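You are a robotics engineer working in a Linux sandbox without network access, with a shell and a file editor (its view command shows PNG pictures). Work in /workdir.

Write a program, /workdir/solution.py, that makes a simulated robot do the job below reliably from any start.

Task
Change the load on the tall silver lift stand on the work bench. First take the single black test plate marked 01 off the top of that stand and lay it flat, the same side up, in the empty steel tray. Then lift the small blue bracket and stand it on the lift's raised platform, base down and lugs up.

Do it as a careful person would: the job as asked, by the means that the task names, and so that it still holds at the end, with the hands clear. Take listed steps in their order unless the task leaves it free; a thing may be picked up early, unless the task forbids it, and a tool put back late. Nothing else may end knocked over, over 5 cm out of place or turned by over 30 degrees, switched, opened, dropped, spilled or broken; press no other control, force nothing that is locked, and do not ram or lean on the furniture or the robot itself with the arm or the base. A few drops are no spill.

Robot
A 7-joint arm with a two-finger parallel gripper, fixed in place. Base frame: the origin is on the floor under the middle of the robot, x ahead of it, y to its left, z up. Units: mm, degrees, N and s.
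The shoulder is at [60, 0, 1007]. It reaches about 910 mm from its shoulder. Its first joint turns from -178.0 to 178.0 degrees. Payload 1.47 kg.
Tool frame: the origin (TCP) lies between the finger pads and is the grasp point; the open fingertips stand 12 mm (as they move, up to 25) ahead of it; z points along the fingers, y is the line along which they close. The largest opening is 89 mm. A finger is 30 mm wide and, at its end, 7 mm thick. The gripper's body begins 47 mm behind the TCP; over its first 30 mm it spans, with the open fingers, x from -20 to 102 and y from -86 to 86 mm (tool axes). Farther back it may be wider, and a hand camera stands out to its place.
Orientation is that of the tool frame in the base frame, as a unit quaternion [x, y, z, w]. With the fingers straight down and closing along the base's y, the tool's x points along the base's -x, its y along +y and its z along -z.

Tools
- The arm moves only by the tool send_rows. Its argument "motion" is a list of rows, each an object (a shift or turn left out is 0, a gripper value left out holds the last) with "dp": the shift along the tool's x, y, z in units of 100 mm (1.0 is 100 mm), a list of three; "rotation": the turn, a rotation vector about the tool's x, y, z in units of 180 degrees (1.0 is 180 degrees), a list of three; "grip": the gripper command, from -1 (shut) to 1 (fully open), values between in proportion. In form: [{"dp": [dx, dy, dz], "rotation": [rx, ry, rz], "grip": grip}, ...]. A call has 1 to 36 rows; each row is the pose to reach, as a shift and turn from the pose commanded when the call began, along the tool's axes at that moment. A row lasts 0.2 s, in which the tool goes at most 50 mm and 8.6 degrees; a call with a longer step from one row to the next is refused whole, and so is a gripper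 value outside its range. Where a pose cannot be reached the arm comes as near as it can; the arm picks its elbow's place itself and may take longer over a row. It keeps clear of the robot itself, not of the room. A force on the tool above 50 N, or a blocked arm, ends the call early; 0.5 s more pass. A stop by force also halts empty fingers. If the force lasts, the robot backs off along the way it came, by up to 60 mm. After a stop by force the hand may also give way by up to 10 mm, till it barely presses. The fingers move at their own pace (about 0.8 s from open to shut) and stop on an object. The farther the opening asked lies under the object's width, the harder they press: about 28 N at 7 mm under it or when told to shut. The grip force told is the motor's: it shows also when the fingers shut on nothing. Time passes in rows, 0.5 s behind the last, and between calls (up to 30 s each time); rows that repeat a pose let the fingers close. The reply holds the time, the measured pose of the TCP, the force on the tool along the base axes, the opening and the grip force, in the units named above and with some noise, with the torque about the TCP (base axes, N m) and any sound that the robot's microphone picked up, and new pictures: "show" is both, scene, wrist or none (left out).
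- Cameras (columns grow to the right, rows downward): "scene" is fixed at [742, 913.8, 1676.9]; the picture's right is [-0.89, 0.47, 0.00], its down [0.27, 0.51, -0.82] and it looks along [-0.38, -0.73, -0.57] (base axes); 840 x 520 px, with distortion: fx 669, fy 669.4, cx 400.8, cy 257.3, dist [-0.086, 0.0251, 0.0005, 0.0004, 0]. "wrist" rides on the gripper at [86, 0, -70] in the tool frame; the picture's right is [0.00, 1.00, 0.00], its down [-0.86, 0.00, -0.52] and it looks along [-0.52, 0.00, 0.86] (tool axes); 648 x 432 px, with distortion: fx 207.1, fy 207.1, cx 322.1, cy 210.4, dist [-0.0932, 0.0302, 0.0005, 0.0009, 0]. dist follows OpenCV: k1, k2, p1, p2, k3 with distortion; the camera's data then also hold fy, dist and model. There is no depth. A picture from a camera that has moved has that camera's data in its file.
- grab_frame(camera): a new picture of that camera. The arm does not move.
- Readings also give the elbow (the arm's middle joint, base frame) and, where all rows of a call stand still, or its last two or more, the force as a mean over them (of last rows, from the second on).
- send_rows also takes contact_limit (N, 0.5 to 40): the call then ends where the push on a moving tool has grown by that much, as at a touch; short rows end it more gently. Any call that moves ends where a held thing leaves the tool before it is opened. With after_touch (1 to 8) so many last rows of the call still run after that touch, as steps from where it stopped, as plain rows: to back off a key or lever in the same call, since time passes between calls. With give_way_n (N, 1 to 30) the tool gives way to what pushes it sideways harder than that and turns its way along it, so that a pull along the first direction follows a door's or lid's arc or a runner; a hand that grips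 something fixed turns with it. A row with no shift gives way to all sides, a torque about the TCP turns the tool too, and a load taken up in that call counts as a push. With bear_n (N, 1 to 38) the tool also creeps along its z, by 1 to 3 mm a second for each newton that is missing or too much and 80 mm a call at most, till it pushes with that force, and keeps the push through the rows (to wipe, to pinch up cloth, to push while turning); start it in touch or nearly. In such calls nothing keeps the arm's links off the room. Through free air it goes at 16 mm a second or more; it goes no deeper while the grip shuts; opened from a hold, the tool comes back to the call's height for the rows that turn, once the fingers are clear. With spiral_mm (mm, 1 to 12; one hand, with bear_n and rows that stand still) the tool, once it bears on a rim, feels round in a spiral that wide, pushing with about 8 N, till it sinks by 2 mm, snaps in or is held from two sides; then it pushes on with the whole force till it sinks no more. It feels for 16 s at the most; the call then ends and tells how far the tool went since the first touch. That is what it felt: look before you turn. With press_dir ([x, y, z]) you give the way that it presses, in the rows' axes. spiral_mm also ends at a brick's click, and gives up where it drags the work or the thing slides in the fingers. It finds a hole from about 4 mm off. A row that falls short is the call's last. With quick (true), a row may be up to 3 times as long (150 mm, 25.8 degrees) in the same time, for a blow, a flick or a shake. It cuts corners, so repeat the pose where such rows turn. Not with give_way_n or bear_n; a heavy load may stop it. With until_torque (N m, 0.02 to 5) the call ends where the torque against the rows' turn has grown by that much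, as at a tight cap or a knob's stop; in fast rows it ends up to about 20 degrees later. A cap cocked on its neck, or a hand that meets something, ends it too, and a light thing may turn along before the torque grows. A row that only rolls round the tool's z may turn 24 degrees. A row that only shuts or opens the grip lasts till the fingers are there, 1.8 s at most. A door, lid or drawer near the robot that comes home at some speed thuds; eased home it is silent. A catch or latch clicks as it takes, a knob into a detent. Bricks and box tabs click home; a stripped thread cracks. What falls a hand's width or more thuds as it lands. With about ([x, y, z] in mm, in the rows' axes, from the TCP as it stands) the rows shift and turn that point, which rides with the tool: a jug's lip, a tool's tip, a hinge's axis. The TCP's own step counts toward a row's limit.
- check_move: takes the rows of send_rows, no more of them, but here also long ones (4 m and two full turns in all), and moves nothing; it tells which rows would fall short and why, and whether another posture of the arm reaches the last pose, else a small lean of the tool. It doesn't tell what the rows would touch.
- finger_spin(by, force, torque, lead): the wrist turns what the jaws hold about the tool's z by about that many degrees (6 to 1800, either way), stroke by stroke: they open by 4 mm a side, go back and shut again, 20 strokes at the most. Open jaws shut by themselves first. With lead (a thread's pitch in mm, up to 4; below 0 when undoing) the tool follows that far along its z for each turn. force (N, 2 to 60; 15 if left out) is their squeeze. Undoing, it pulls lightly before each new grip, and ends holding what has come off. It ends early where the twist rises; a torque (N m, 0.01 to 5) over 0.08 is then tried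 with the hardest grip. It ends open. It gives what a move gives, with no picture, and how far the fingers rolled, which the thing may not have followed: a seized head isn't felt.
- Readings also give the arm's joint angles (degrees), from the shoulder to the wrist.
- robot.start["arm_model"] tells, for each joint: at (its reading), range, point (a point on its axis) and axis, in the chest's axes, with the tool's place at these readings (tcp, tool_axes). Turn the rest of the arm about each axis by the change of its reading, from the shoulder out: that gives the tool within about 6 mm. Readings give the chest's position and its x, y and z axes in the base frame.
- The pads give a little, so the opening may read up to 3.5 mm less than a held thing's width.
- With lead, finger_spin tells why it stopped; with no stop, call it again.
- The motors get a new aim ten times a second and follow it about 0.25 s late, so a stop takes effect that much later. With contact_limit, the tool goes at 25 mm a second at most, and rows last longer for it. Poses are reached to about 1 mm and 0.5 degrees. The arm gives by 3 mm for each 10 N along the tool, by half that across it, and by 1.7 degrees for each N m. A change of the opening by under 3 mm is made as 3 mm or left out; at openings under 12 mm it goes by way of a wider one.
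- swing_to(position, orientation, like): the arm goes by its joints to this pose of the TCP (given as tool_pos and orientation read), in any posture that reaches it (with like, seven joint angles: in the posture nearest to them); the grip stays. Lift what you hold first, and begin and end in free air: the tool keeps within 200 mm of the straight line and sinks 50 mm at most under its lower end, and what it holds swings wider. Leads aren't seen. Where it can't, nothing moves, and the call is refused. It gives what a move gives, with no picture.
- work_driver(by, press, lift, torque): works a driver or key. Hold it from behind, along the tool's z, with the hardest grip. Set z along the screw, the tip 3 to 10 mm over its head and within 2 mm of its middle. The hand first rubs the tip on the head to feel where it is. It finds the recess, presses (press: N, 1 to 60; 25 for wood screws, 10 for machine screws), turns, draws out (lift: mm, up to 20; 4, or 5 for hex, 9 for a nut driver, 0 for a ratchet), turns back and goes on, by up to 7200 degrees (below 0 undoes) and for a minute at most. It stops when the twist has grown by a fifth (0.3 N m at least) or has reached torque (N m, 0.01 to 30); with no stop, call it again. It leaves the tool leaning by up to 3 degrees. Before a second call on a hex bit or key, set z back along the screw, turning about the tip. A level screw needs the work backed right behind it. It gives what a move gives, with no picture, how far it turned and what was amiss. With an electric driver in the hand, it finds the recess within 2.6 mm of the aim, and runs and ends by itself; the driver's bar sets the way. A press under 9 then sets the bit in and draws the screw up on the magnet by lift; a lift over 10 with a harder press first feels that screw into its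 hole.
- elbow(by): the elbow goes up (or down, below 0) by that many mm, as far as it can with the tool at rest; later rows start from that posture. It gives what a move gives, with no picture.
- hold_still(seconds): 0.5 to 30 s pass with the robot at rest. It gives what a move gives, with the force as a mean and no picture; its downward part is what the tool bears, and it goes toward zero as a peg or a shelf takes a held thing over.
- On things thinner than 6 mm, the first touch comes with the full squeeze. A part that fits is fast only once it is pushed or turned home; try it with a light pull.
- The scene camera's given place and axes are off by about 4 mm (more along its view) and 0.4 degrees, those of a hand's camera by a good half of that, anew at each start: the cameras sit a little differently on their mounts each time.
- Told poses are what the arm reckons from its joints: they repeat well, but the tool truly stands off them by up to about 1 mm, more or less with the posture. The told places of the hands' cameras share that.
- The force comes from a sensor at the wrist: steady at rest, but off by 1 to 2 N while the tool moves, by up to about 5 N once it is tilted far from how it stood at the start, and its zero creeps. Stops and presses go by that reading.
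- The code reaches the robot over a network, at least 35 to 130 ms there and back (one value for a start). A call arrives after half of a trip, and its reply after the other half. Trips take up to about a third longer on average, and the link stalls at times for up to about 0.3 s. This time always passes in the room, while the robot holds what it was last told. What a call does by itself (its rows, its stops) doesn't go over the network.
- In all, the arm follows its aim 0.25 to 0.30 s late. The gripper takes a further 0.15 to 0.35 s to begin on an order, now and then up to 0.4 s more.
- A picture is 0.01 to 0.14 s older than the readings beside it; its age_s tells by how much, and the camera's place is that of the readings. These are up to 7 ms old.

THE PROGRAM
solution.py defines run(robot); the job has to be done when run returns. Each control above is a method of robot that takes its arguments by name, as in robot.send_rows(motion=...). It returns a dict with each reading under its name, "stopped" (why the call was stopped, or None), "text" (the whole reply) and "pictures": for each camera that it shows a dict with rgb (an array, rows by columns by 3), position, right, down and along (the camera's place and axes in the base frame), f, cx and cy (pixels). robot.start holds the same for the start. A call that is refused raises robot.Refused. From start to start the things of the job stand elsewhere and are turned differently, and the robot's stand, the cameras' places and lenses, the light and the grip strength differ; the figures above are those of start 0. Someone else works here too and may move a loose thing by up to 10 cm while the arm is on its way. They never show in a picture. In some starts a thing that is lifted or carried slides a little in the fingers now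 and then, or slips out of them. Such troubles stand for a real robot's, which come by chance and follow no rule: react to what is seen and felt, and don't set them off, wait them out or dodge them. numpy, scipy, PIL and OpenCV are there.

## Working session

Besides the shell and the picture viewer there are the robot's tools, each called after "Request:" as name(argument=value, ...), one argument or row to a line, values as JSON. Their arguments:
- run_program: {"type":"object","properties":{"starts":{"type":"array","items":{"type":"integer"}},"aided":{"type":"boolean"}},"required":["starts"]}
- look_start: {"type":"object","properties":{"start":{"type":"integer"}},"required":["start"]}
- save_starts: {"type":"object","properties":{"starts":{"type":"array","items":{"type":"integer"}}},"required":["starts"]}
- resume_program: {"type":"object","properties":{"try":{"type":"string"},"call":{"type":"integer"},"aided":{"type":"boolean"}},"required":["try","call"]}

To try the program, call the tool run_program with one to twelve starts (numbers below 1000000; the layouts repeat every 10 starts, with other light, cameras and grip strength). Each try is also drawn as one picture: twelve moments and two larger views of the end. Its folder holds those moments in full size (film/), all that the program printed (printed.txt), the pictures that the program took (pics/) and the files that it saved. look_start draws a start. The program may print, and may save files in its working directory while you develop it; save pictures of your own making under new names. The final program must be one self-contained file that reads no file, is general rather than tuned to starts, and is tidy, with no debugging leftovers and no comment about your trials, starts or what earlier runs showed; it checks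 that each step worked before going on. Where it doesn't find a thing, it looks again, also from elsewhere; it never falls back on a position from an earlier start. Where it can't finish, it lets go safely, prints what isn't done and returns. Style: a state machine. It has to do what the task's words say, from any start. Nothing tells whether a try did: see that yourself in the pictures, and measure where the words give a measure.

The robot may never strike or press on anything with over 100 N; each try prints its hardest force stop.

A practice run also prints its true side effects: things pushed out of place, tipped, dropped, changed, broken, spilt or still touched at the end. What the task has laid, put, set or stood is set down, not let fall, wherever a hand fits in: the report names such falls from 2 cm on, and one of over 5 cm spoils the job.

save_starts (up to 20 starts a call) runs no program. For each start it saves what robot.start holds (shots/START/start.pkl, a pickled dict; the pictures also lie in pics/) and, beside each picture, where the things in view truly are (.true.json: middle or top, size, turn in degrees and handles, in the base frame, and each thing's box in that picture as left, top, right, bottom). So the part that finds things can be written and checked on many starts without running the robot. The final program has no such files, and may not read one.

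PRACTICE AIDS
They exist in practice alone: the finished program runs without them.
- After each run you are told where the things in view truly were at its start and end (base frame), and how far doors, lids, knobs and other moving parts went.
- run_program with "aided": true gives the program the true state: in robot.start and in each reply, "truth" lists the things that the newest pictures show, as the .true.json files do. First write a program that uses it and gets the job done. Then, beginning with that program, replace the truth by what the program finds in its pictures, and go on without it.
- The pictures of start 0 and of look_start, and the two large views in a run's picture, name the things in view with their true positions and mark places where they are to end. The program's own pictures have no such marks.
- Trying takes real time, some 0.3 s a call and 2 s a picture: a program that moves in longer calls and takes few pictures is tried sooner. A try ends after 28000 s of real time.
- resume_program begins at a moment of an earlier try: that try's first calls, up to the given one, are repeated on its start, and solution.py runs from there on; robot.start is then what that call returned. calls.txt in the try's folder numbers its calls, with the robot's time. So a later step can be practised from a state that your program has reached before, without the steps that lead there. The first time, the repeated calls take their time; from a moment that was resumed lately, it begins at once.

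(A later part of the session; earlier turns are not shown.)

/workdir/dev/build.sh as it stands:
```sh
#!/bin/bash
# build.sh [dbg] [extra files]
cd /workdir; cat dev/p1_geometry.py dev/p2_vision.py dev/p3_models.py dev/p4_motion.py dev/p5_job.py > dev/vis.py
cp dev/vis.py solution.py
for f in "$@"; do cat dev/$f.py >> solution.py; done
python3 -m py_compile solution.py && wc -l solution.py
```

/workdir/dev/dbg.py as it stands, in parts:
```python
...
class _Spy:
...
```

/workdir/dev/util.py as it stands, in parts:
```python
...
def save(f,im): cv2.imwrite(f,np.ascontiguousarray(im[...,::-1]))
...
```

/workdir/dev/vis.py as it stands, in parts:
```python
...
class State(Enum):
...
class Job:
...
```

Request:
run_program(
  starts=[122,123,124,125,126,127,128,129,130,131],
)

```text
start 122: the program ran to its end; ended at 225 s after 151 calls; force stops 0; side effects: none; picture: runs/038_start122/film.png
truly, at the start (base frame, mm): black test plate middle [526.0, 443.0, 1216.0], turned -43.0 degrees; parts tray top [327.0, 314.0, 903.0], turned 141.0 degrees; small blue bracket middle [407.0, 91.0, 919.0], turned 141.0 degrees; lift platen top top [526.0, 443.0, 1213.0], turned -45.0 degrees; lift platen middle [526.0, 443.0, 1181.0], slid to 100.0 (shut 0.0, open 100.0)
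truly, at the end (base frame, mm): black test plate middle [327.0, 314.0, 906.0], turned 141.0 degrees; parts tray top [327.0, 314.0, 903.0], turned 141.0 degrees; small blue bracket middle [528.0, 445.0, 1232.0], turned -135.0 degrees; lift platen top top [526.0, 443.0, 1213.0], turned -45.0 degrees; lift platen middle [526.0, 443.0, 1181.0], slid to 99.6 (shut 0.0, open 100.0)
truly, parts that move: lift platen slides from 0 (shut) to 100 (open) mm: 100 at the start, 99.6 to 100 on the way, 99.6 at the end; air start button slides from 0 (shut) to 3 (open) mm: -0 at the start, -0 to -0 on the way, -0 at the end; air vent button slides from 0 (shut) to 3 (open) mm: -0 at the start, -0 to -0 on the way, -0 at the end; lift lever turns from -25 (shut) to 25 (open) degrees: 25 at the start, 25 to 25 on the way, 25 at the end
PICK: the test plate left the fingers
CARRY: the test plate left the fingers
PICK: the blue bracket left the fingers

start 123: the program ran to its end; ended at 137 s after 163 calls; force stops 0; side effects: none; picture: runs/038_start123/film.png
truly, at the start (base frame, mm): black test plate middle [491.0, 478.0, 1216.0], turned -43.0 degrees; parts tray top [254.0, 459.0, 903.0], turned 58.0 degrees; small blue bracket middle [394.0, 180.0, 919.0], turned 42.0 degrees; lift platen top top [491.0, 478.0, 1213.0], turned -45.0 degrees
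truly, at the end (base frame, mm): black test plate middle [255.0, 459.0, 906.0], turned 58.0 degrees; parts tray top [254.0, 459.0, 903.0], turned 58.0 degrees; small blue bracket middle [491.0, 479.0, 1232.0], turned 45.0 degrees; lift platen top top [491.0, 478.0, 1213.0], turned -45.0 degrees; lift platen middle [491.0, 478.0, 1181.0], slid to 99.8 (shut 0.0, open 100.0)
truly, parts that move: lift platen slides from 0 (shut) to 100 (open) mm: 100 at the start, 99.8 to 100 on the way, 99.8 at the end; air start button slides from 0 (shut) to 3 (open) mm: -0 at the start, -0 to -0 on the way, -0 at the end; air vent button slides from 0 (shut) to 3 (open) mm: -0 at the start, -0 to -0 on the way, -0 at the end; lift lever turns from -25 (shut) to 25 (open) degrees: 25 at the start, 25 to 25 on the way, 25 at the end; pusher slides from 0 (shut) to 112 (open) mm: 0 at the start, 0 to 0 on the way, 0 at the end
SURVEY: no place to look from can be reached
PICK: the test plate is not where it was

start 124: the program ran to its end; ended at 116 s after 72 calls; force stops 0; side effects: none; picture: runs/038_start124/film.png
truly, at the start (base frame, mm): black test plate middle [561.0, 478.0, 1216.0], turned -43.0 degrees; parts tray top [406.0, 450.0, 903.0], turned 123.0 degrees; small blue bracket middle [573.0, -15.0, 919.0], turned 7.0 degrees; lift platen top top [561.0, 478.0, 1213.0], turned -45.0 degrees
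truly, at the end (base frame, mm): black test plate middle [405.0, 451.0, 906.0], turned -57.0 degrees; parts tray top [406.0, 450.0, 903.0], turned 123.0 degrees; small blue bracket middle [562.0, 479.0, 1232.0], turned 45.0 degrees; lift platen top top [561.0, 478.0, 1213.0], turned -45.0 degrees; lift platen middle [561.0, 478.0, 1181.0], slid to 99.9 (shut 0.0, open 100.0)
truly, parts that move: lift platen slides from 0 (shut) to 100 (open) mm: 100 at the start, 99.9 to 100 on the way, 99.9 at the end; air start button slides from 0 (shut) to 3 (open) mm: -0 at the start, -0 to -0 on the way, -0 at the end; air vent button slides from 0 (shut) to 3 (open) mm: -0 at the start, -0 to -0 on the way, -0 at the end; lift lever turns from -25 (shut) to 25 (open) degrees: 25 at the start, 25 to 25 on the way, 25 at the end

start 125: the program ran to its end; ended at 150 s after 99 calls; force stops 0; side effects: none; picture: runs/038_start125/film.png
truly, at the start (base frame, mm): black test plate middle [561.0, 478.0, 1216.0], turned -43.0 degrees; parts tray top [330.0, 381.0, 903.0], turned -133.0 degrees; small blue bracket middle [532.0, 77.0, 919.0], turned -17.0 degrees; lift platen top top [561.0, 478.0, 1213.0], turned -45.0 degrees
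truly, at the end (base frame, mm): black test plate middle [331.0, 383.0, 906.0], turned 47.0 degrees; parts tray top [330.0, 381.0, 903.0], turned -133.0 degrees; small blue bracket middle [562.0, 480.0, 1232.0], turned 45.0 degrees; lift platen top top [561.0, 478.0, 1213.0], turned -45.0 degrees; lift platen middle [561.0, 478.0, 1181.0], slid to 99.9 (shut 0.0, open 100.0)
truly, parts that move: lift platen slides from 0 (shut) to 100 (open) mm: 100 at the start, 99.9 to 100 on the way, 99.9 at the end; air start button slides from 0 (shut) to 3 (open) mm: -0 at the start, -0 to -0 on the way, -0 at the end; air vent button slides from 0 (shut) to 3 (open) mm: -0 at the start, -0 to -0 on the way, -0 at the end; lift lever turns from -25 (shut) to 25 (open) degrees: 25 at the start, 25 to 25 on the way, 25 at the end
PICK: the test plate left the fingers

start 126: the program ran to its end; ended at 120 s after 73 calls; force stops 0; side effects: none; picture: runs/038_start126/film.png
truly, at the start (base frame, mm): black test plate middle [526.0, 443.0, 1216.0], turned -43.0 degrees; parts tray top [175.0, 377.0, 903.0], turned 137.0 degrees; small blue bracket middle [245.0, 234.0, 919.0], turned -140.0 degrees; lift platen top top [526.0, 443.0, 1213.0], turned -45.0 degrees; lift platen middle [526.0, 443.0, 1181.0], slid to 100.0 (shut 0.0, open 100.0); steel parts tray middle [175.0, 377.0, 911.0], turned 137.0 degrees
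truly, at the end (base frame, mm): black test plate middle [174.0, 377.0, 906.0], turned -43.0 degrees; parts tray top [174.0, 377.0, 903.0], turned 137.0 degrees; small blue bracket middle [527.0, 444.0, 1232.0], turned 45.0 degrees; lift platen top top [526.0, 443.0, 1213.0], turned -45.0 degrees; lift platen middle [526.0, 443.0, 1181.0], slid to 99.9 (shut 0.0, open 100.0)
truly, parts that move: lift platen slides from 0 (shut) to 100 (open) mm: 100 at the start, 99.9 to 100 on the way, 99.9 at the end; air start button slides from 0 (shut) to 3 (open) mm: -0 at the start, -0 to -0 on the way, -0 at the end; air vent button slides from 0 (shut) to 3 (open) mm: -0 at the start, -0 to -0 on the way, -0 at the end; lift lever turns from -25 (shut) to 25 (open) degrees: 25 at the start, 25 to 25 on the way, 25 at the end; pusher slides from 0 (shut) to 112 (open) mm: 0 at the start, 0 to 0 on the way, 0 at the end

start 127: the program ran to its end; ended at 114 s after 67 calls; force stops 0; side effects: none; picture: runs/038_start127/film.png
truly, at the start (base frame, mm): black test plate middle [491.0, 478.0, 1216.0], turned -43.0 degrees; parts tray top [290.0, 266.0, 903.0], turned 53.0 degrees; small blue bracket middle [472.0, -52.0, 919.0], turned -61.0 degrees; lift platen top top [491.0, 478.0, 1213.0], turned -45.0 degrees; lift platen middle [491.0, 478.0, 1181.0], slid to 100.0 (shut 0.0, open 100.0)
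truly, at the end (base frame, mm): black test plate middle [290.0, 265.0, 906.0], turned 54.0 degrees; parts tray top [290.0, 266.0, 903.0], turned 53.0 degrees; small blue bracket middle [490.0, 479.0, 1232.0], turned 45.0 degrees; lift platen top top [491.0, 478.0, 1213.0], turned -45.0 degrees; lift platen middle [491.0, 478.0, 1181.0], slid to 99.8 (shut 0.0, open 100.0)
truly, parts that move: lift platen slides from 0 (shut) to 100 (open) mm: 100 at the start, 99.8 to 100 on the way, 99.8 at the end; air start button slides from 0 (shut) to 3 (open) mm: -0 at the start, -0 to -0 on the way, -0 at the end; air vent button slides from 0 (shut) to 3 (open) mm: -0 at the start, -0 to -0 on the way, -0 at the end; lift lever turns from -25 (shut) to 25 (open) degrees: 25 at the start, 25 to 25 on the way, 25 at the end

start 128: the program ran to its end; ended at 144 s after 111 calls; force stops 0; side effects: none; picture: runs/038_start128/film.png
truly, at the start (base frame, mm): black test plate middle [597.0, 514.0, 1216.0], turned -43.0 degrees; parts tray top [204.0, 421.0, 903.0], turned 170.0 degrees; small blue bracket middle [321.0, 270.0, 919.0], turned -34.0 degrees; lift platen top top [597.0, 514.0, 1213.0], turned -45.0 degrees
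truly, at the end (base frame, mm): black test plate middle [203.0, 421.0, 906.0], turned -10.0 degrees; parts tray top [204.0, 421.0, 903.0], turned 170.0 degrees; small blue bracket middle [597.0, 514.0, 1232.0], turned 45.0 degrees; lift platen top top [597.0, 514.0, 1213.0], turned -45.0 degrees; lift platen middle [597.0, 514.0, 1181.0], slid to 99.8 (shut 0.0, open 100.0)
truly, parts that move: lift platen slides from 0 (shut) to 100 (open) mm: 100 at the start, 99.8 to 100 on the way, 99.8 at the end; air start button slides from 0 (shut) to 3 (open) mm: -0 at the start, -0 to -0 on the way, -0 at the end; air vent button slides from 0 (shut) to 3 (open) mm: -0 at the start, -0 to -0 on the way, -0 at the end; lift lever turns from -25 (shut) to 25 (open) degrees: 25 at the start, 25 to 25 on the way, 25 at the end; pusher slides from 0 (shut) to 112 (open) mm: 0 at the start, 0 to 0 on the way, 0 at the end
PICK: the blue bracket is not where it was

start 129: the program ran to its end; ended at 111 s after 66 calls; force stops 0; side effects: none; picture: runs/038_start129/film.png
truly, at the start (base frame, mm): black test plate middle [561.0, 408.0, 1216.0], turned -43.0 degrees; parts tray top [312.0, 359.0, 903.0], turned -125.0 degrees; small blue bracket middle [354.0, 35.0, 919.0], turned -57.0 degrees; lift platen top top [561.0, 408.0, 1213.0], turned -45.0 degrees; lift platen middle [561.0, 408.0, 1181.0], slid to 100.0 (shut 0.0, open 100.0)
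truly, at the end (base frame, mm): black test plate middle [312.0, 359.0, 906.0], turned -36.0 degrees; parts tray top [312.0, 359.0, 903.0], turned -125.0 degrees; small blue bracket middle [563.0, 408.0, 1232.0], turned 45.0 degrees; lift platen top top [561.0, 408.0, 1213.0], turned -45.0 degrees; lift platen middle [561.0, 408.0, 1181.0], slid to 99.8 (shut 0.0, open 100.0)
truly, parts that move: lift platen slides from 0 (shut) to 100 (open) mm: 100 at the start, 99.8 to 100 on the way, 99.8 at the end; air start button slides from 0 (shut) to 3 (open) mm: -0 at the start, -0 to -0 on the way, -0 at the end; air vent button slides from 0 (shut) to 3 (open) mm: -0 at the start, -0 to -0 on the way, -0 at the end; lift lever turns from -25 (shut) to 25 (open) degrees: 25 at the start, 25 to 25 on the way, 25 at the end; pusher slides from 0 (shut) to 112 (open) mm: 0 at the start, 0 to 0 on the way, 0 at the end

start 130: the program ran to its end; ended at 112 s after 71 calls; force stops 0; side effects: none; picture: runs/038_start130/film.png
truly, at the start (base frame, mm): black test plate middle [597.0, 513.0, 1216.0], turned -43.0 degrees; parts tray top [333.0, 363.0, 903.0], turned -64.0 degrees; small blue bracket middle [533.0, 88.0, 919.0], turned 169.0 degrees; lift platen top top [597.0, 513.0, 1213.0], turned -45.0 degrees
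truly, at the end (base frame, mm): black test plate middle [333.0, 363.0, 906.0], turned -64.0 degrees; parts tray top [333.0, 363.0, 903.0], turned -64.0 degrees; small blue bracket middle [597.0, 514.0, 1232.0], turned -135.0 degrees; lift platen top top [597.0, 513.0, 1213.0], turned -45.0 degrees; lift platen middle [597.0, 513.0, 1181.0], slid to 99.8 (shut 0.0, open 100.0)
truly, parts that move: lift platen slides from 0 (shut) to 100 (open) mm: 100 at the start, 99.8 to 100 on the way, 99.8 at the end; air start button slides from 0 (shut) to 3 (open) mm: -0 at the start, -0 to -0 on the way, -0 at the end; air vent button slides from 0 (shut) to 3 (open) mm: -0 at the start, -0 to -0 on the way, -0 at the end; lift lever turns from -25 (shut) to 25 (open) degrees: 25 at the start, 25 to 25 on the way, 25 at the end

start 131: the program ran to its end; ended at 123 s after 80 calls; force stops 0; side effects: none; picture: runs/038_start131/film.png
truly, at the start (base frame, mm): black test plate middle [561.0, 408.0, 1216.0], turned -43.0 degrees; parts tray top [214.0, 302.0, 903.0], turned 30.0 degrees; small blue bracket middle [332.0, 133.0, 919.0], turned 26.0 degrees; lift platen top top [561.0, 408.0, 1213.0], turned -45.0 degrees; lift platen middle [561.0, 408.0, 1181.0], slid to 100.0 (shut 0.0, open 100.0); steel parts tray middle [214.0, 302.0, 911.0], turned 30.0 degrees
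truly, at the end (base frame, mm): black test plate middle [213.0, 301.0, 906.0], turned 29.0 degrees; parts tray top [214.0, 302.0, 903.0], turned 30.0 degrees; small blue bracket middle [562.0, 409.0, 1232.0], turned 45.0 degrees; lift platen top top [561.0, 408.0, 1213.0], turned -45.0 degrees; lift platen middle [561.0, 408.0, 1181.0], slid to 99.7 (shut 0.0, open 100.0)
truly, parts that move: lift platen slides from 0 (shut) to 100 (open) mm: 100 at the start, 99.7 to 100 on the way, 99.7 at the end; air start button slides from 0 (shut) to 3 (open) mm: -0 at the start, -0 to -0 on the way, -0 at the end; air vent button slides from 0 (shut) to 3 (open) mm: -0 at the start, -0 to -0 on the way, -0 at the end; lift lever turns from -25 (shut) to 25 (open) degrees: 25 at the start, 25 to 25 on the way, 25 at the end
```

```bash
cd /workdir && python3 dev/endcheck.py 038 /tmp/end038.png '{"122":[[327,314,908],[528,445,1232]],"123":[[255,459,908],[491,479,1232]],"124":[[405,451,908],[562,479,1232]],"125":[[331,383,908],[562,480,1232]],"126":[[174,377,908],[527,444,1232]],"127":[[290,265,908],[490,479,1232]],"128":[[203,421,908],[597,514,1232]],"129":[[312,359,908],[563,408,1232]],"130":[[333,363,908],[597,514,1232]],"131":[[213,301,908],[562,409,1232]]}'; cut -c1-200 runs/038_start123/calls.txt | head -120
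```

```text
1 0.8 s check_move
2 0.9 s check_move
3 1.1 s check_move
4 1.2 s check_move
5 1.3 s check_move
6 2.6 s swing_to
7 3.0 s check_move
8 3.2 s check_move
9 3.3 s check_move
10 3.4 s check_move
11 3.5 s check_move
12 4.1 s check_move
13 4.3 s check_move
14 4.4 s check_move
15 4.5 s check_move
16 4.7 s check_move
17 5.2 s check_move
18 5.3 s check_move
19 5.4 s check_move
20 5.6 s check_move
21 5.7 s check_move
22 6.3 s check_move
23 6.4 s check_move
24 6.5 s check_move
25 6.7 s check_move
26 6.8 s check_move
27 7.3 s check_move
28 7.5 s check_move
29 7.6 s check_move
30 7.7 s check_move
31 7.8 s check_move
32 8.4 s check_move
33 8.5 s check_move
34 8.6 s check_move
35 8.8 s check_move
36 8.9 s check_move
37 9.4 s check_move
38 9.6 s check_move
39 9.7 s check_move
40 9.8 s check_move
41 10.0 s check_move
42 10.5 s check_move
43 10.6 s check_move
44 10.8 s check_move
45 10.9 s check_move
46 11.0 s check_move
47 11.6 s check_move
48 11.7 s check_move
49 11.8 s check_move
50 12.0 s check_move
51 12.1 s check_move
52 13.9 s swing_to
53 15.6 s swing_to
54 17.2 s swing_to
55 17.3 s check_move
56 17.4 s grab_frame
57 22.8 s check_move
58 25.4 s send_rows
59 27.0 s send_rows
60 27.1 s grab_frame
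61 27.4 s check_move
62 29.4 s send_rows
63 30.5 s send_rows
64 30.6 s grab_frame
65 30.8 s check_move
66 33.7 s send_rows
67 33.8 s grab_frame
68 40.9 s check_move
69 43.8 s send_rows
70 44.8 s send_rows
71 44.9 s grab_frame
72 47.2 s send_rows
73 47.3 s grab_frame
74 48.2 s send_rows
75 49.7 s send_rows
76 52.3 s send_rows
77 53.8 s send_rows
78 55.8 s send_rows
79 58.1 s send_rows
80 58.5 s check_move
81 63.1 s send_rows
82 65.1 s send_rows
83 65.2 s grab_frame
84 66.4 s send_rows
85 68.6 s send_rows
86 71.4 s send_rows
87 72.3 s send_rows
88 74.2 s send_rows
89 75.6 s send_rows
90 78.8 s send_rows
91 78.9 s grab_frame
92 79.3 s check_move
93 83.5 s send_rows
94 85.1 s send_rows
95 85.2 s grab_frame
96 85.5 s check_move
97 88.3 s send_rows
98 88.4 s grab_frame
99 92.3 s check_move
100 94.5 s send_rows
101 96.4 s send_rows
102 96.5 s grab_frame
103 98.6 s send_rows
104 103.3 s send_rows
105 104.9 s send_rows
106 108.1 s send_rows
107 108.2 s grab_frame
108 108.6 s check_move
109 112.3 s send_rows
110 112.3 s grab_frame
111 115.1 s send_rows
112 117.4 s send_rows
113 120.5 s send_rows
114 121.3 s send_rows
115 123.0 s send_rows
116 124.4 s send_rows
117 126.4 s send_rows
118 126.5 s grab_frame
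119 130.0 s send_rows
120 130.1 s grab_frame
```

View /tmp/end038.png

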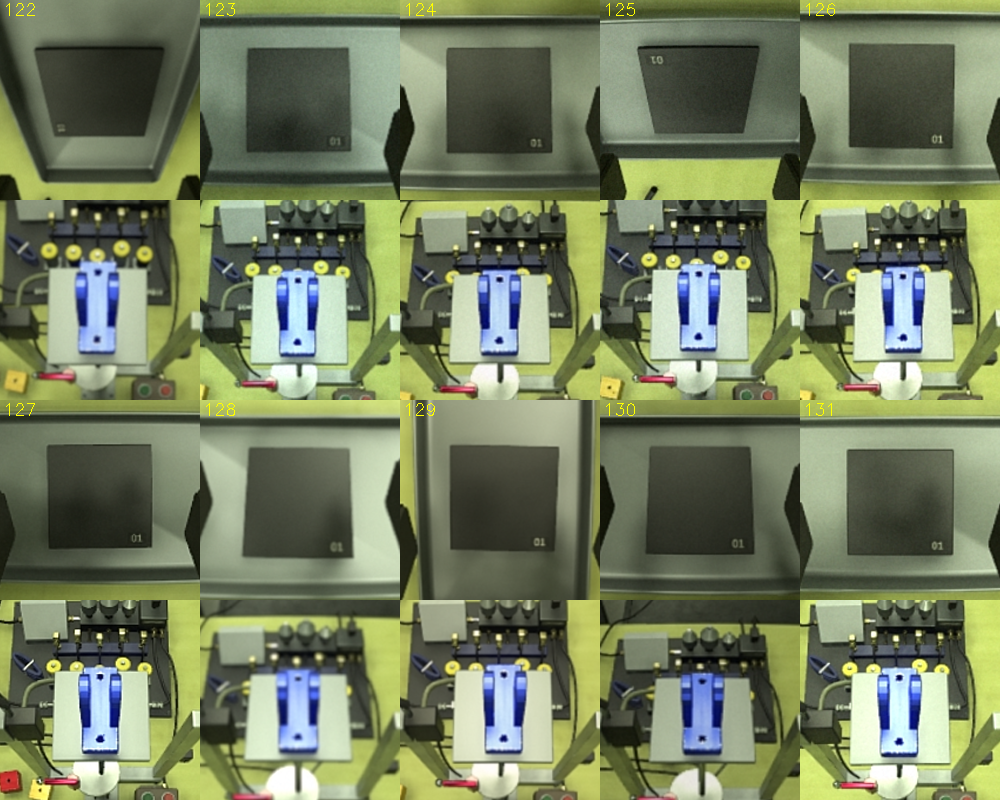

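View /workdir/runs/038_start123/film.png

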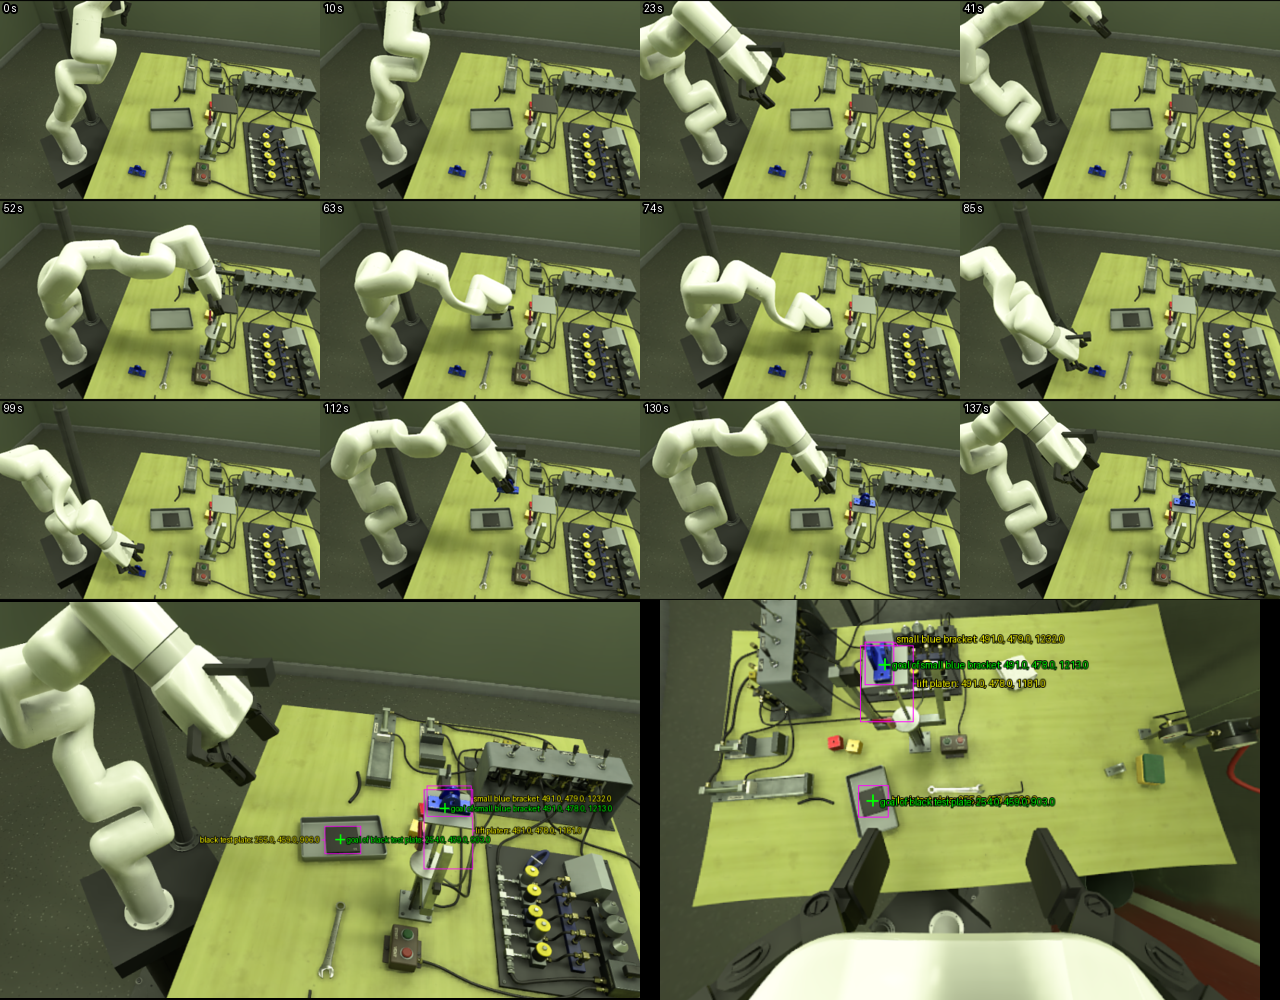

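```bash
cd /workdir && ls runs/038_start123 runs/038_start123/pics | head -50; wc -l runs/038_start123/calls.txt; cat runs/038_start123/printed.txt; ls dev; cat dev/dbg.py | head -80; for d in runs/0[23]*_start1[0-3]?; do echo $d $(head -12 $d/calls.txt | awk '{print $4}' | tr '\n' ' '); done
```

```text
runs/038_start123:
calls.txt
film
film.png
pics
printed.txt
solution.py

runs/038_start123/pics:
000_scene.json
000_scene.png
000_wrist.json
000_wrist.png
095_wrist.json
095_wrist.png
100_wrist.json
100_wrist.png
105_wrist.json
105_wrist.png
108_wrist.json
108_wrist.png
113_wrist.json
113_wrist.png
116_wrist.json
116_wrist.png
129_wrist.json
129_wrist.png
139_wrist.json
139_wrist.png
145_wrist.json
145_wrist.png
148_wrist.json
148_wrist.png
153_wrist.json
153_wrist.png
160_wrist.json
160_wrist.png
164_wrist.json
164_wrist.png
173_wrist.json
173_wrist.png
176_wrist.json
176_wrist.png
180_wrist.json
180_wrist.png
183_wrist.json
183_wrist.png
127 runs/038_start123/calls.txt
SURVEY: no place to look from can be reached
PICK: the test plate is not where it was
base.py
build.sh
cam.py
dbg.py
e1.py
e2.py
e3.py
e4.py
e5.py
ed.py
endcheck.py
final_v1.py
final_v2.py
kin.py
log.sh
mkresume.py
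mont.py
old
p1_geometry.py
p2_vision.py
p3_models.py
p4_motion.py
p5_job.py
pv.py
sim.py
simrun.sh
strip.py
sum.sh
t_case.py
t_fuzz.py
t_hold.py
t_lift.py
t_neg.py
t_onlift.py
t_plate.py
t_plate2.py
t_rec.py
t_rec2.py
t_rim.py
t_rim2.py
t_shape.py
util.py
vis.py
vis_old.py
x_drop.py
x_reseat.py
x_resume.py
x_swing.py
x_tray.py


# ================================================================ DEV ONLY
import time as _time, traceback as _tb
np.set_printoptions(precision=1, suppress=True, linewidth=170)
TRUTH = {}; LAST = {'n': 0, 'state': []}
import pickle as _pk
def _platen():
    return (TRUTH.get('lift platen') or {}).get('now')
_look = Rig.look
def _new_look(rig):
    g0 = rig.grip; v = _look(rig); LAST['n'] += 1; job = LAST['job']
    print(f"    view {LAST['n']:03d}", '' if not rig.held else f"held {_desc(rig.held_pose)} change {np.round(difference(g0.tool, rig.grip.tool), 1).tolist()}" + _tr('black test plate' if rig.held is job.plate else 'small blue bracket'))
    _pk.dump(dict(pic=LAST['pic'], tool=rig.pose, opening=rig.opening, held=rig.held and rig.held.name, held_pose=rig.held and rig.held_pose, grip0=g0 and g0.tool,
                  offsets=list(rig.offsets), truth=dict(TRUTH), state=list(LAST['state']), lift=rig.room.lift, tray=rig.room.tray,
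                  plate=job.plate.pose, bracket=job.bracket.pose), open(f"v_{LAST['n']:03d}.pkl", 'wb'))
    return v
Rig.look = _new_look
class _Spy:
    def __init__(s, robot):
        s.r = robot; s.start = robot.start; s.Refused = robot.Refused; s.note(robot.start)
    def note(s, rep):
        for t in rep.get('truth') or []: TRUTH[t['name']] = t
        return rep
    def __getattr__(s, name):
        def f(**k):
            try: rep = s.note(getattr(s.r, name)(**k))
            except s.Refused as e: print('    REFUSED', name, e); raise
            if name == 'check_move':
                if 'every row' not in rep['text']: print('    check:', rep['text'][:150])
            elif name == 'grab_frame': LAST['pic'] = rep['pictures'][k['camera']]; LAST['camera'] = k['camera']
            else: print(f"    {name[:5]} n={len(k.get('motion', []))} t={rep['time_s']} p={rep['tool_pos']} F={rep['wrist_force']} w={rep['opening']} g={rep.get('gripper_force')} J={np.round(rep['joint angles']).astype(int).tolist()} L={_platen()} {(rep['stopped'] or '')[:50]}")
            return rep
        return f
def _desc(T): return f"{T[:3,3]} yaw {heading(T[:3,0]):.1f} slope {slope(T):.1f}"
def _tr(n):
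    t = TRUTH.get(n); return '' if not t else f" TRUE {t.get('centre', t.get('top'))} {t.get('yaw')} tilt {t.get('tilt')} {t.get('foot_top_z')}"
def _wrap(name):
    old = getattr(Job, name)
    def new(self, *a):
        t0 = _time.process_time(); name.startswith('refit') or print(f'>> {name}'); LAST['state'].append(name)
        try: return old(self, *a)
        finally:
            LAST['state'].pop()
            l = self.to_do[0] if self.to_do else self.bracket
            if name in ('check', 'inspect') and l is self.bracket and l.pose is None: l = self.plate
            if l.pose is not None and name not in ('refit_tray', 'refit_platform'): print(f'<< {name} cpu {_time.process_time()-t0:.1f} {l.name} {_desc(l.pose)}' + _tr('black test plate' if l is self.plate else 'small blue bracket'))
            if name in ('survey', 'refit_platform', 'refit_tray', 'find_tray') and self.room.tray is not None and self.room.lift is not None: print('   tray', _desc(self.room.tray), _tr('parts tray'), 'lift', _desc(self.room.lift))
    setattr(Job, name, new)
for _n in 'survey search inspect pick slide carry lower check review give_up find_tray refit_load refit_platform refit_tray'.split(): _wrap(_n)
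_pp = plan_pick
def plan_pick(rig, load):
    w = _pp(rig, load); z = w.tool[:3, 2]
    print(f'   PLAN pick az {heading(w.tool[:3,0]+z):.0f} tilt {np.degrees(np.arctan2(w.tool[2,0], -z[2])):.0f} width {w.grip.width} at {w.grip.tool[:3,3]} cost {w.cost:.2f} J {w.joints.round()}'); return w
_pl = plan_place
def plan_place(rig, load, aside):
    w = _pl(rig, load, aside); f = w.final; z = w.tool[:3, 2]
    print(f'   PLAN place final {f} {w.tool[:3,3]} az {heading(w.tool[:3,0]+z):.0f} tilt {np.degrees(np.arctan2(w.tool[2,0], -z[2])):.0f} cost {w.cost:.2f} J {w.joints.round()}'); return w
_fo = fit_outline
def fit_outline(shape, pose, views, cue, freedom, reach=8.0):
    import sys
    f = _fo(shape, pose, views, cue, freedom, reach); who = sys._getframe(1).f_code.co_name
    if who not in ('mount_offset', '<listcomp>', 'match_bracket', 'find_rectangle'): print(f'      fit {who} {cue} support {f.support:.2f} seen {f.seen:.2f} moved {np.round(distance(pose, f.pose), 1)}')
    return f
_mb = match_bracket
def match_bracket(views, spot, z):
    r = _mb(views, spot, z); print(f'      match_bracket {r[0]:.2f} {_desc(r[1])}'); return r
def run(robot):
    job = LAST['job'] = Job(_Spy(robot))
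    try: job.run()
    finally: print('\n' * 60, 'END', {k.name: v for k, v in job.tries.items() if v}, 'todo', [l.name for l in job.to_do], ' ' * 3000)
runs/022_start100 swing_to swing_to swing_to swing_to check_move grab_frame check_move send_rows grab_frame check_move send_rows send_rows
runs/022_start101 swing_to swing_to swing_to swing_to check_move grab_frame check_move send_rows grab_frame check_move send_rows send_rows
runs/022_start102 check_move send_rows grab_frame check_move send_rows grab_frame check_move send_rows send_rows grab_frame send_rows grab_frame
runs/022_start103 check_move send_rows grab_frame check_move send_rows grab_frame check_move send_rows send_rows grab_frame send_rows grab_frame
runs/022_start104 check_move send_rows grab_frame check_move send_rows grab_frame check_move send_rows send_rows grab_frame send_rows grab_frame
runs/022_start105 check_move send_rows grab_frame check_move send_rows grab_frame check_move send_rows send_rows grab_frame send_rows send_rows
runs/022_start106 check_move send_rows grab_frame check_move send_rows grab_frame check_move send_rows send_rows grab_frame send_rows grab_frame
runs/022_start107 check_move send_rows grab_frame check_move send_rows grab_frame check_move send_rows send_rows grab_frame send_rows grab_frame
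runs/022_start108 check_move send_rows grab_frame check_move send_rows grab_frame check_move send_rows send_rows grab_frame send_rows grab_frame
runs/022_start109 check_move send_rows grab_frame check_move send_rows grab_frame check_move send_rows send_rows grab_frame send_rows grab_frame
runs/023_start110 check_move send_rows grab_frame check_move send_rows grab_frame check_move send_rows send_rows grab_frame send_rows send_rows
runs/023_start111 check_move send_rows grab_frame check_move send_rows grab_frame check_move send_rows send_rows grab_frame send_rows grab_frame
runs/023_start112 check_move send_rows grab_frame check_move send_rows grab_frame check_move send_rows send_rows grab_frame send_rows send_rows
runs/023_start113 check_move send_rows grab_frame check_move send_rows grab_frame check_move send_rows send_rows grab_frame send_rows grab_frame
runs/023_start114 swing_to swing_to swing_to swing_to check_move grab_frame check_move send_rows grab_frame check_move send_rows send_rows
runs/023_start115 check_move send_rows grab_frame check_move send_rows grab_frame check_move send_rows send_rows grab_frame send_rows grab_frame
runs/023_start116 check_move send_rows grab_frame check_move send_rows grab_frame check_move send_rows send_rows grab_frame send_rows grab_frame
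runs/023_start117 swing_to swing_to swing_to swing_to check_move grab_frame check_move send_rows grab_frame check_move send_rows send_rows
runs/023_start118 check_move send_rows grab_frame check_move send_rows grab_frame check_move send_rows send_rows grab_frame send_rows grab_frame
runs/023_start119 check_move send_rows grab_frame check_move send_rows grab_frame check_move send_rows send_rows grab_frame send_rows grab_frame
runs/023_start120 check_move send_rows grab_frame check_move send_rows grab_frame check_move send_rows send_rows grab_frame send_rows grab_frame
runs/023_start121 check_move send_rows grab_frame check_move send_rows grab_frame check_move send_rows send_rows grab_frame send_rows grab_frame
runs/024_start109 check_move send_rows grab_frame check_move send_rows grab_frame check_move send_rows send_rows grab_frame send_rows send_rows
runs/024_start121 check_move send_rows grab_frame check_move send_rows grab_frame check_move send_rows send_rows grab_frame send_rows grab_frame
runs/025_start121 check_move send_rows grab_frame check_move send_rows grab_frame check_move send_rows send_rows grab_frame send_rows grab_frame
runs/026_start109 check_move send_rows grab_frame check_move send_rows grab_frame check_move send_rows send_rows grab_frame send_rows grab_frame
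runs/027_start109 check_move send_rows grab_frame check_move send_rows grab_frame check_move send_rows send_rows grab_frame send_rows grab_frame
runs/038_start122 check_move send_rows grab_frame check_move send_rows grab_frame check_move send_rows send_rows grab_frame send_rows grab_frame
runs/038_start123 check_move check_move check_move check_move check_move swing_to check_move check_move check_move check_move check_move check_move
runs/038_start124 check_move send_rows grab_frame check_move send_rows grab_frame check_move send_rows send_rows grab_frame send_rows grab_frame
runs/038_start125 check_move send_rows grab_frame check_move send_rows grab_frame check_move send_rows send_rows grab_frame send_rows grab_frame
runs/038_start126 check_move send_rows grab_frame check_move send_rows grab_frame check_move send_rows send_rows grab_frame send_rows grab_frame
runs/038_start127 check_move send_rows grab_frame check_move send_rows grab_frame check_move send_rows send_rows grab_frame send_rows grab_frame
runs/038_start128 check_move check_move check_move check_move check_move swing_to swing_to check_move check_move check_move check_move check_move
runs/038_start129 check_move send_rows grab_frame check_move send_rows grab_frame check_move send_rows send_rows grab_frame send_rows grab_frame
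runs/038_start130 check_move send_rows grab_frame check_move send_rows grab_frame check_move send_rows send_rows grab_frame send_rows send_rows
runs/038_start131 check_move send_rows grab_frame check_move send_rows grab_frame check_move send_rows send_rows grab_frame send_rows grab_frame
```

Request:
save_starts(
  starts=[123],
)

```text
shots/123: start.pkl, pics/000_scene.true.json, pics/000_wrist.true.json
```

```bash
cd /workdir && cat > dev/x_survey.py <<'EOF'

def _stop(self): return State.DONE
Job.pick = _stop
_g = _Spy.__getattr__
def _ga(s, name):
    f = _g(s, name)
    def h(**k):
        if name == 'swing_to': print('    ask', np.round(k['position']), np.round(k['like']))
        r = f(**k)
        if name == 'check_move' and 'every row' not in r['text']: print('      full:', r['text'][150:420].replace('\n', ' '))
        return r
    return h
_Spy.__getattr__ = _ga
_run = run
def run(robot):
    print('start J', robot.start['joint angles'], robot.start['tool_pos'], robot.start['orientation'])
    _run(robot)
EOF
dev/build.sh dbg x_survey
```

```text
1730 solution.py
```

Request:
run_program(
  starts=[123,128],
  aided=true,
)

```text
start 123: the program ran to its end; ended at 18 s after 92 calls; force stops 0; side effects: none; picture: runs/040_start123/film.png
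truly, at the start (base frame, mm): black test plate middle [491.0, 478.0, 1216.0], turned -43.0 degrees; parts tray top [254.0, 459.0, 903.0], turned 58.0 degrees; small blue bracket middle [394.0, 180.0, 919.0], turned 42.0 degrees; lift platen top top [491.0, 478.0, 1213.0], turned -45.0 degrees
truly, at the end (base frame, mm): black test plate middle [491.0, 478.0, 1216.0], turned -43.0 degrees; parts tray top [254.0, 459.0, 903.0], turned 58.0 degrees; small blue bracket middle [394.0, 180.0, 919.0], turned 42.0 degrees; lift platen top top [491.0, 478.0, 1213.0], turned -45.0 degrees; lift platen middle [491.0, 478.0, 1181.0], slid to 100.0 (shut 0.0, open 100.0)
truly, parts that move: lift platen slides from 0 (shut) to 100 (open) mm: 100 at the start, 100 to 100 on the way, 100 at the end

start 128: the program ran to its end; ended at 11 s after 23 calls; force stops 0; side effects: none; picture: runs/040_start128/film.png
truly, at the start (base frame, mm): black test plate middle [597.0, 514.0, 1216.0], turned -43.0 degrees; parts tray top [204.0, 421.0, 903.0], turned 170.0 degrees; small blue bracket middle [321.0, 270.0, 919.0], turned -34.0 degrees; lift platen top top [597.0, 514.0, 1213.0], turned -45.0 degrees
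truly, at the end (base frame, mm): black test plate middle [597.0, 514.0, 1216.0], turned -43.0 degrees; parts tray top [204.0, 421.0, 903.0], turned 170.0 degrees; small blue bracket middle [321.0, 270.0, 919.0], turned -34.0 degrees; lift platen top top [597.0, 514.0, 1213.0], turned -45.0 degrees
truly, parts that move: lift platen slides from 0 (shut) to 100 (open) mm: 100 at the start, 100 to 100 on the way, 100 at the end
```

```bash
cd /workdir && cp dev/final_v2.py solution.py; cut -c1-330 runs/040_start123/printed.txt | grep -v '^\s*$' | head -90; echo ------; cut -c1-330 runs/040_start128/printed.txt | grep -v '^\s*$' | head -60
```

```text
start J [41.7, 31.6, 128.6, 43.8, -49.3, 147.3, -49.7] [29.6, 319.0, 1342.1] [-0.001, 1.0, 0.0, 0.0]
>> survey
    ask [ -61.  370. 1285.] [ 45.   9.  90.  61. -30. 125. -34.]
    REFUSED swing_to it found no way there; nothing moved
    ask [ -37.  342. 1319.] [ 43.  20. 109.  52. -40. 136. -42.]
    REFUSED swing_to it found no way there; nothing moved
    ask [  -8.  329. 1333.] [ 42.  26. 119.  48. -44. 142. -46.]
    swing n=0 t=2.6 p=[-8.6, 329.2, 1333.7] F=[0.3, 0.0, 0.0] w=88.7 g=0.0 J=[44, 26, 119, 47, -46, 143, -45] L=None 
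    ask [ -37.  342. 1319.] [ 43.  20. 109.  52. -40. 136. -42.]
    REFUSED swing_to it found no way there; nothing moved
    ask [ -24.  335. 1327.] [ 43.  23. 114.  50. -42. 139. -44.]
    REFUSED swing_to it found no way there; nothing moved
    ask [ -82.  381. 1267.] [ 45.   3.  83.  67. -26. 117. -32.]
    REFUSED swing_to it found no way there; nothing moved
    ask [ -67.  352. 1304.] [ 45.  15. 101.  57. -36. 130. -39.]
    REFUSED swing_to it found no way there; nothing moved
    ask [ -43.  339. 1321.] [ 44.  21. 110.  52. -41. 136. -42.]
    REFUSED swing_to it found no way there; nothing moved
    ask [ -27.  334. 1328.] [ 44.  24. 114.  50. -43. 139. -44.]
    REFUSED swing_to it found no way there; nothing moved
    ask [ -41.  374. 1288.] [ 48.   9.  83.  59. -29. 126. -29.]
    REFUSED swing_to it found no way there; nothing moved
    ask [ -39.  352. 1310.] [ 46.  18. 101.  53. -37. 134. -37.]
    REFUSED swing_to it found no way there; nothing moved
    ask [ -27.  340. 1322.] [ 45.  22. 110.  50. -41. 138. -41.]
    REFUSED swing_to it found no way there; nothing moved
    ask [ -19.  335. 1328.] [ 45.  24. 114.  49. -44. 141. -43.]
    REFUSED swing_to it found no way there; nothing moved
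    ask [   0.  389. 1273.] [ 37.   6.  81.  63. -25. 122. -36.]
    REFUSED swing_to it found no way there; nothing moved
    ask [ -25.  358. 1304.] [ 41.  16. 100.  55. -35. 132. -41.]
    REFUSED swing_to it found no way there; nothing moved
    ask [ -21.  343. 1320.] [ 43.  21. 109.  51. -40. 137. -43.]
    REFUSED swing_to it found no way there; nothing moved
    ask [ -16.  336. 1327.] [ 43.  24. 114.  49. -43. 140. -44.]
    REFUSED swing_to it found no way there; nothing moved
    ask [ -20.  394. 1260.] [ 36.   4.  81.  67. -22. 118. -38.]
    REFUSED swing_to it found no way there; nothing moved
    ask [ -39.  359. 1300.] [ 40.  15. 100.  57. -34. 130. -41.]
    REFUSED swing_to it found no way there; nothing moved
    ask [ -29.  342. 1319.] [ 42.  21. 109.  52. -40. 136. -43.]
    REFUSED swing_to it found no way there; nothing moved
    ask [ -20.  335. 1327.] [ 43.  24. 114.  50. -43. 140. -44.]
    REFUSED swing_to it found no way there; nothing moved
    ask [  21.  384. 1284.] [ 38.   9.  81.  59. -27. 126. -35.]
    REFUSED swing_to it found no way there; nothing moved
    ask [ -10.  357. 1307.] [ 41.  18. 100.  53. -36. 135. -40.]
    REFUSED swing_to it found no way there; nothing moved
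    ask [ -13.  343. 1321.] [ 43.  22. 109.  50. -41. 139. -43.]
    REFUSED swing_to it found no way there; nothing moved
    ask [ -12.  336. 1327.] [ 44.  24. 114.  49. -43. 141. -44.]
    REFUSED swing_to it found no way there; nothing moved
SURVEY: no place to look from can be reached
>> survey
    ask [ -33.  372. 1275.] [ 42.   4.  81.  64. -26. 123. -34.]
    REFUSED swing_to it found no way there; nothing moved
    ask [ -41.  349. 1305.] [ 43.  15. 100.  56. -36. 133. -40.]
    REFUSED swing_to it found no way there; nothing moved
    ask [ -30.  338. 1321.] [ 44.  21. 109.  51. -41. 138. -42.]
    REFUSED swing_to it found no way there; nothing moved
    ask [ -20.  333. 1328.] [ 44.  24. 114.  49. -43. 140. -44.]
    REFUSED swing_to it found no way there; nothing moved
    ask [ -51.  376. 1263.] [ 41.   1.  81.  68. -24. 119. -35.]
    REFUSED swing_to it found no way there; nothing moved
    ask [ -54.  349. 1302.] [ 42.  14. 100.  58. -35. 131. -40.]
    REFUSED swing_to it found no way there; nothing moved
    ask [ -37.  338. 1320.] [ 43.  20. 109.  52. -40. 137. -43.]
    REFUSED swing_to it found no way there; nothing moved
    ask [ -24.  333. 1328.] [ 44.  23. 114.  50. -43. 140. -44.]
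    REFUSED swing_to it found no way there; nothing moved
    ask [ -15.  368. 1285.] [ 43.   7.  81.  60. -27. 127. -33.]
    REFUSED swing_to it found no way there; nothing moved
    ask [ -28.  349. 1308.] [ 44.  17. 100.  54. -36. 135. -39.]
    REFUSED swing_to it found no way there; nothing moved
    ask [ -23.  338. 1321.] [ 44.  22. 109.  50. -41. 139. -42.]
    REFUSED swing_to it found no way there; nothing moved
    ask [ -16.  334. 1328.] [ 44.  24. 114.  49. -43. 141. -44.]
    REFUSED swing_to it found no way there; nothing moved
    ask [  42.  400. 1272.] [ 32.   9.  81.  61. -24. 122. -38.]
    swing n=0 t=14.5 p=[42.2, 399.9, 1271.9] F=[0.2, -0.1, 0.2] w=88.7 g=0.1 J=[34, 8, 78, 61, -22, 122, -39] L=None 
    ask [ 232.  392. 1267.] [ 21.  -9.  43.  76.  -2. 101. -32.]
    swing n=0 t=16.0 p=[232.6, 391.5, 1267.4] F=[0.1, -0.1, 0.5] w=88.7 g=0.0 J=[20, -9, 44, 75, -2, 102, -32] L=100.0 
    ask [ 414.  186. 1370.] [  9. -27.   6.  90.  21.  80. -25.]
    swing n=0 t=17.6 p=[413.8, 185.5, 1370.2] F=[-0.6, 0.1, 0.2] w=88.7 g=0.2 J=[8, -27, 6, 90, 20, 80, -25] L=100.0 
    view 001 
<< survey cpu 2.8 the test plate [ 494.   495.7 1200.2] yaw 47.2 slope 0.0 TRUE [491.0, 478.0, 1216.0] -43.0 tilt 0 [1213.0, 1218.0]
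   tray [253.6 458.4 900. ] yaw 58.2 slope 0.0  TRUE [254.0, 459.0, 903.0] 58.0 tilt None None lift [ 494.   495.7 1197.7] yaw 47.2 slope 0.0
 END {'SURVEY': 2, 'PICK': 1} todo ['the test plate', 'the blue bracket']                                                                                                                                                                                                                                                                 
------
start J [33.8, 24.3, 117.1, 45.3, -35.3, 140.7, -55.6] [15.0, 320.3, 1342.5] [0.0, 1.0, 0.0, -0.001]
>> survey
    ask [  -0.  391. 1282.] [ 33.   4.  82.  62. -21. 120. -37.]
    REFUSED swing_to it found no way there; nothing moved
    ask [ -13.  357. 1312.] [ 33.  14.  99.  54. -28. 130. -47.]
    REFUSED swing_to it found no way there; nothing moved
    ask [  -4.  338. 1328.] [ 34.  19. 108.  49. -32. 136. -51.]
    swing n=0 t=2.6 p=[-3.6, 338.3, 1328.4] F=[-0.1, 0.0, 0.1] w=88.7 g=0.0 J=[35, 20, 109, 49, -33, 136, -50] L=None 
    ask [ -13.  357. 1312.] [ 33.  14.  99.  54. -28. 130. -47.]
    REFUSED swing_to it found no way there; nothing moved
    ask [  -9.  348. 1320.] [ 34.  17. 104.  52. -30. 133. -49.]
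    swing n=0 t=3.6 p=[-8.4, 347.7, 1320.1] F=[0.4, 0.2, -0.1] w=88.7 g=0.1 J=[33, 18, 105, 52, -30, 133, -48] L=None 
    ask [ -13.  357. 1312.] [ 33.  14.  99.  54. -28. 130. -47.]
    REFUSED swing_to it found no way there; nothing moved
    ask [  60.  429. 1251.] [ 30. -13.  59.  80.  -8. 100. -27.]
    swing n=0 t=6.5 p=[60.0, 428.4, 1250.9] F=[0.1, -0.2, 0.0] w=88.7 g=0.0 J=[31, -13, 59, 80, -9, 100, -26] L=None 
    ask [ 276.  288. 1370.] [ 27. -44.  12. 107.  14.  66.  -5.]
    swing n=0 t=8.2 p=[276.6, 287.4, 1370.2] F=[0.4, -0.4, -0.1] w=88.7 g=0.1 J=[27, -44, 12, 107, 14, 66, -5] L=100.0 
    view 001 
    send_ n=7 t=10.7 p=[386.6, 151.6, 1370.8] F=[0.2, -0.3, -0.2] w=88.7 g=0.0 J=[21, -34, 0, 95, 7, 79, -11] L=100.0 
    view 002 
<< survey cpu 3.9 the test plate [ 600.5  518.  1217.3] yaw 48.1 slope 0.0 TRUE [597.0, 514.0, 1216.0] -43.0 tilt 0 [1213.0, 1218.0]
   tray [206.7 421.5 900. ] yaw 170.1 slope 0.0  TRUE [204.0, 421.0, 903.0] 170.0 tilt None None lift [ 600.5  518.  1214.8] yaw 48.1 slope 0.0
 END {'SURVEY': 1, 'PICK': 1} todo ['the test plate', 'the blue bracket']                                                                                                                                                                                                                                                                 
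```

```bash
cd /workdir && ls runs/038_start123/film; python3 - <<'EOF'
from PIL import Image
import glob
fs = sorted(glob.glob('runs/038_start123/film/*'))
a = Image.open('runs/038_start123/pics/000_scene.png'); b = Image.open('runs/038_start123/pics/000_wrist.png')
c = Image.open('runs/038_start128/pics/000_scene.png'); d = Image.open('runs/038_start128/pics/000_wrist.png')
im = Image.new('RGB', (840+648, 1040)); im.paste(a,(0,0)); im.paste(b,(840,0)); im.paste(c,(0,520)); im.paste(d,(840,520)); im.save('/tmp/s123.png')
EOF
cat runs/038_start123/pics/000_scene.json
```

```text
00_0s.png
01_10s.png
02_23s.png
03_41s.png
04_52s.png
05_63s.png
06_74s.png
07_85s.png
08_99s.png
09_112s.png
10_130s.png
11_137s.png
{"position": [788.3, -6.6, 1764.9], "right": [0.5608, 0.828, 0.0], "down": [0.5917, -0.4007, -0.6995], "along": [-0.5792, 0.3923, -0.7146], "f": 596.9, "cx": 400.8, "cy": 257.3, "fy": 597.3, "dist": [-0.086, 0.0251, 0.0005, 0.0004, 0], "model": "radial", "age_s": 0.113}
```

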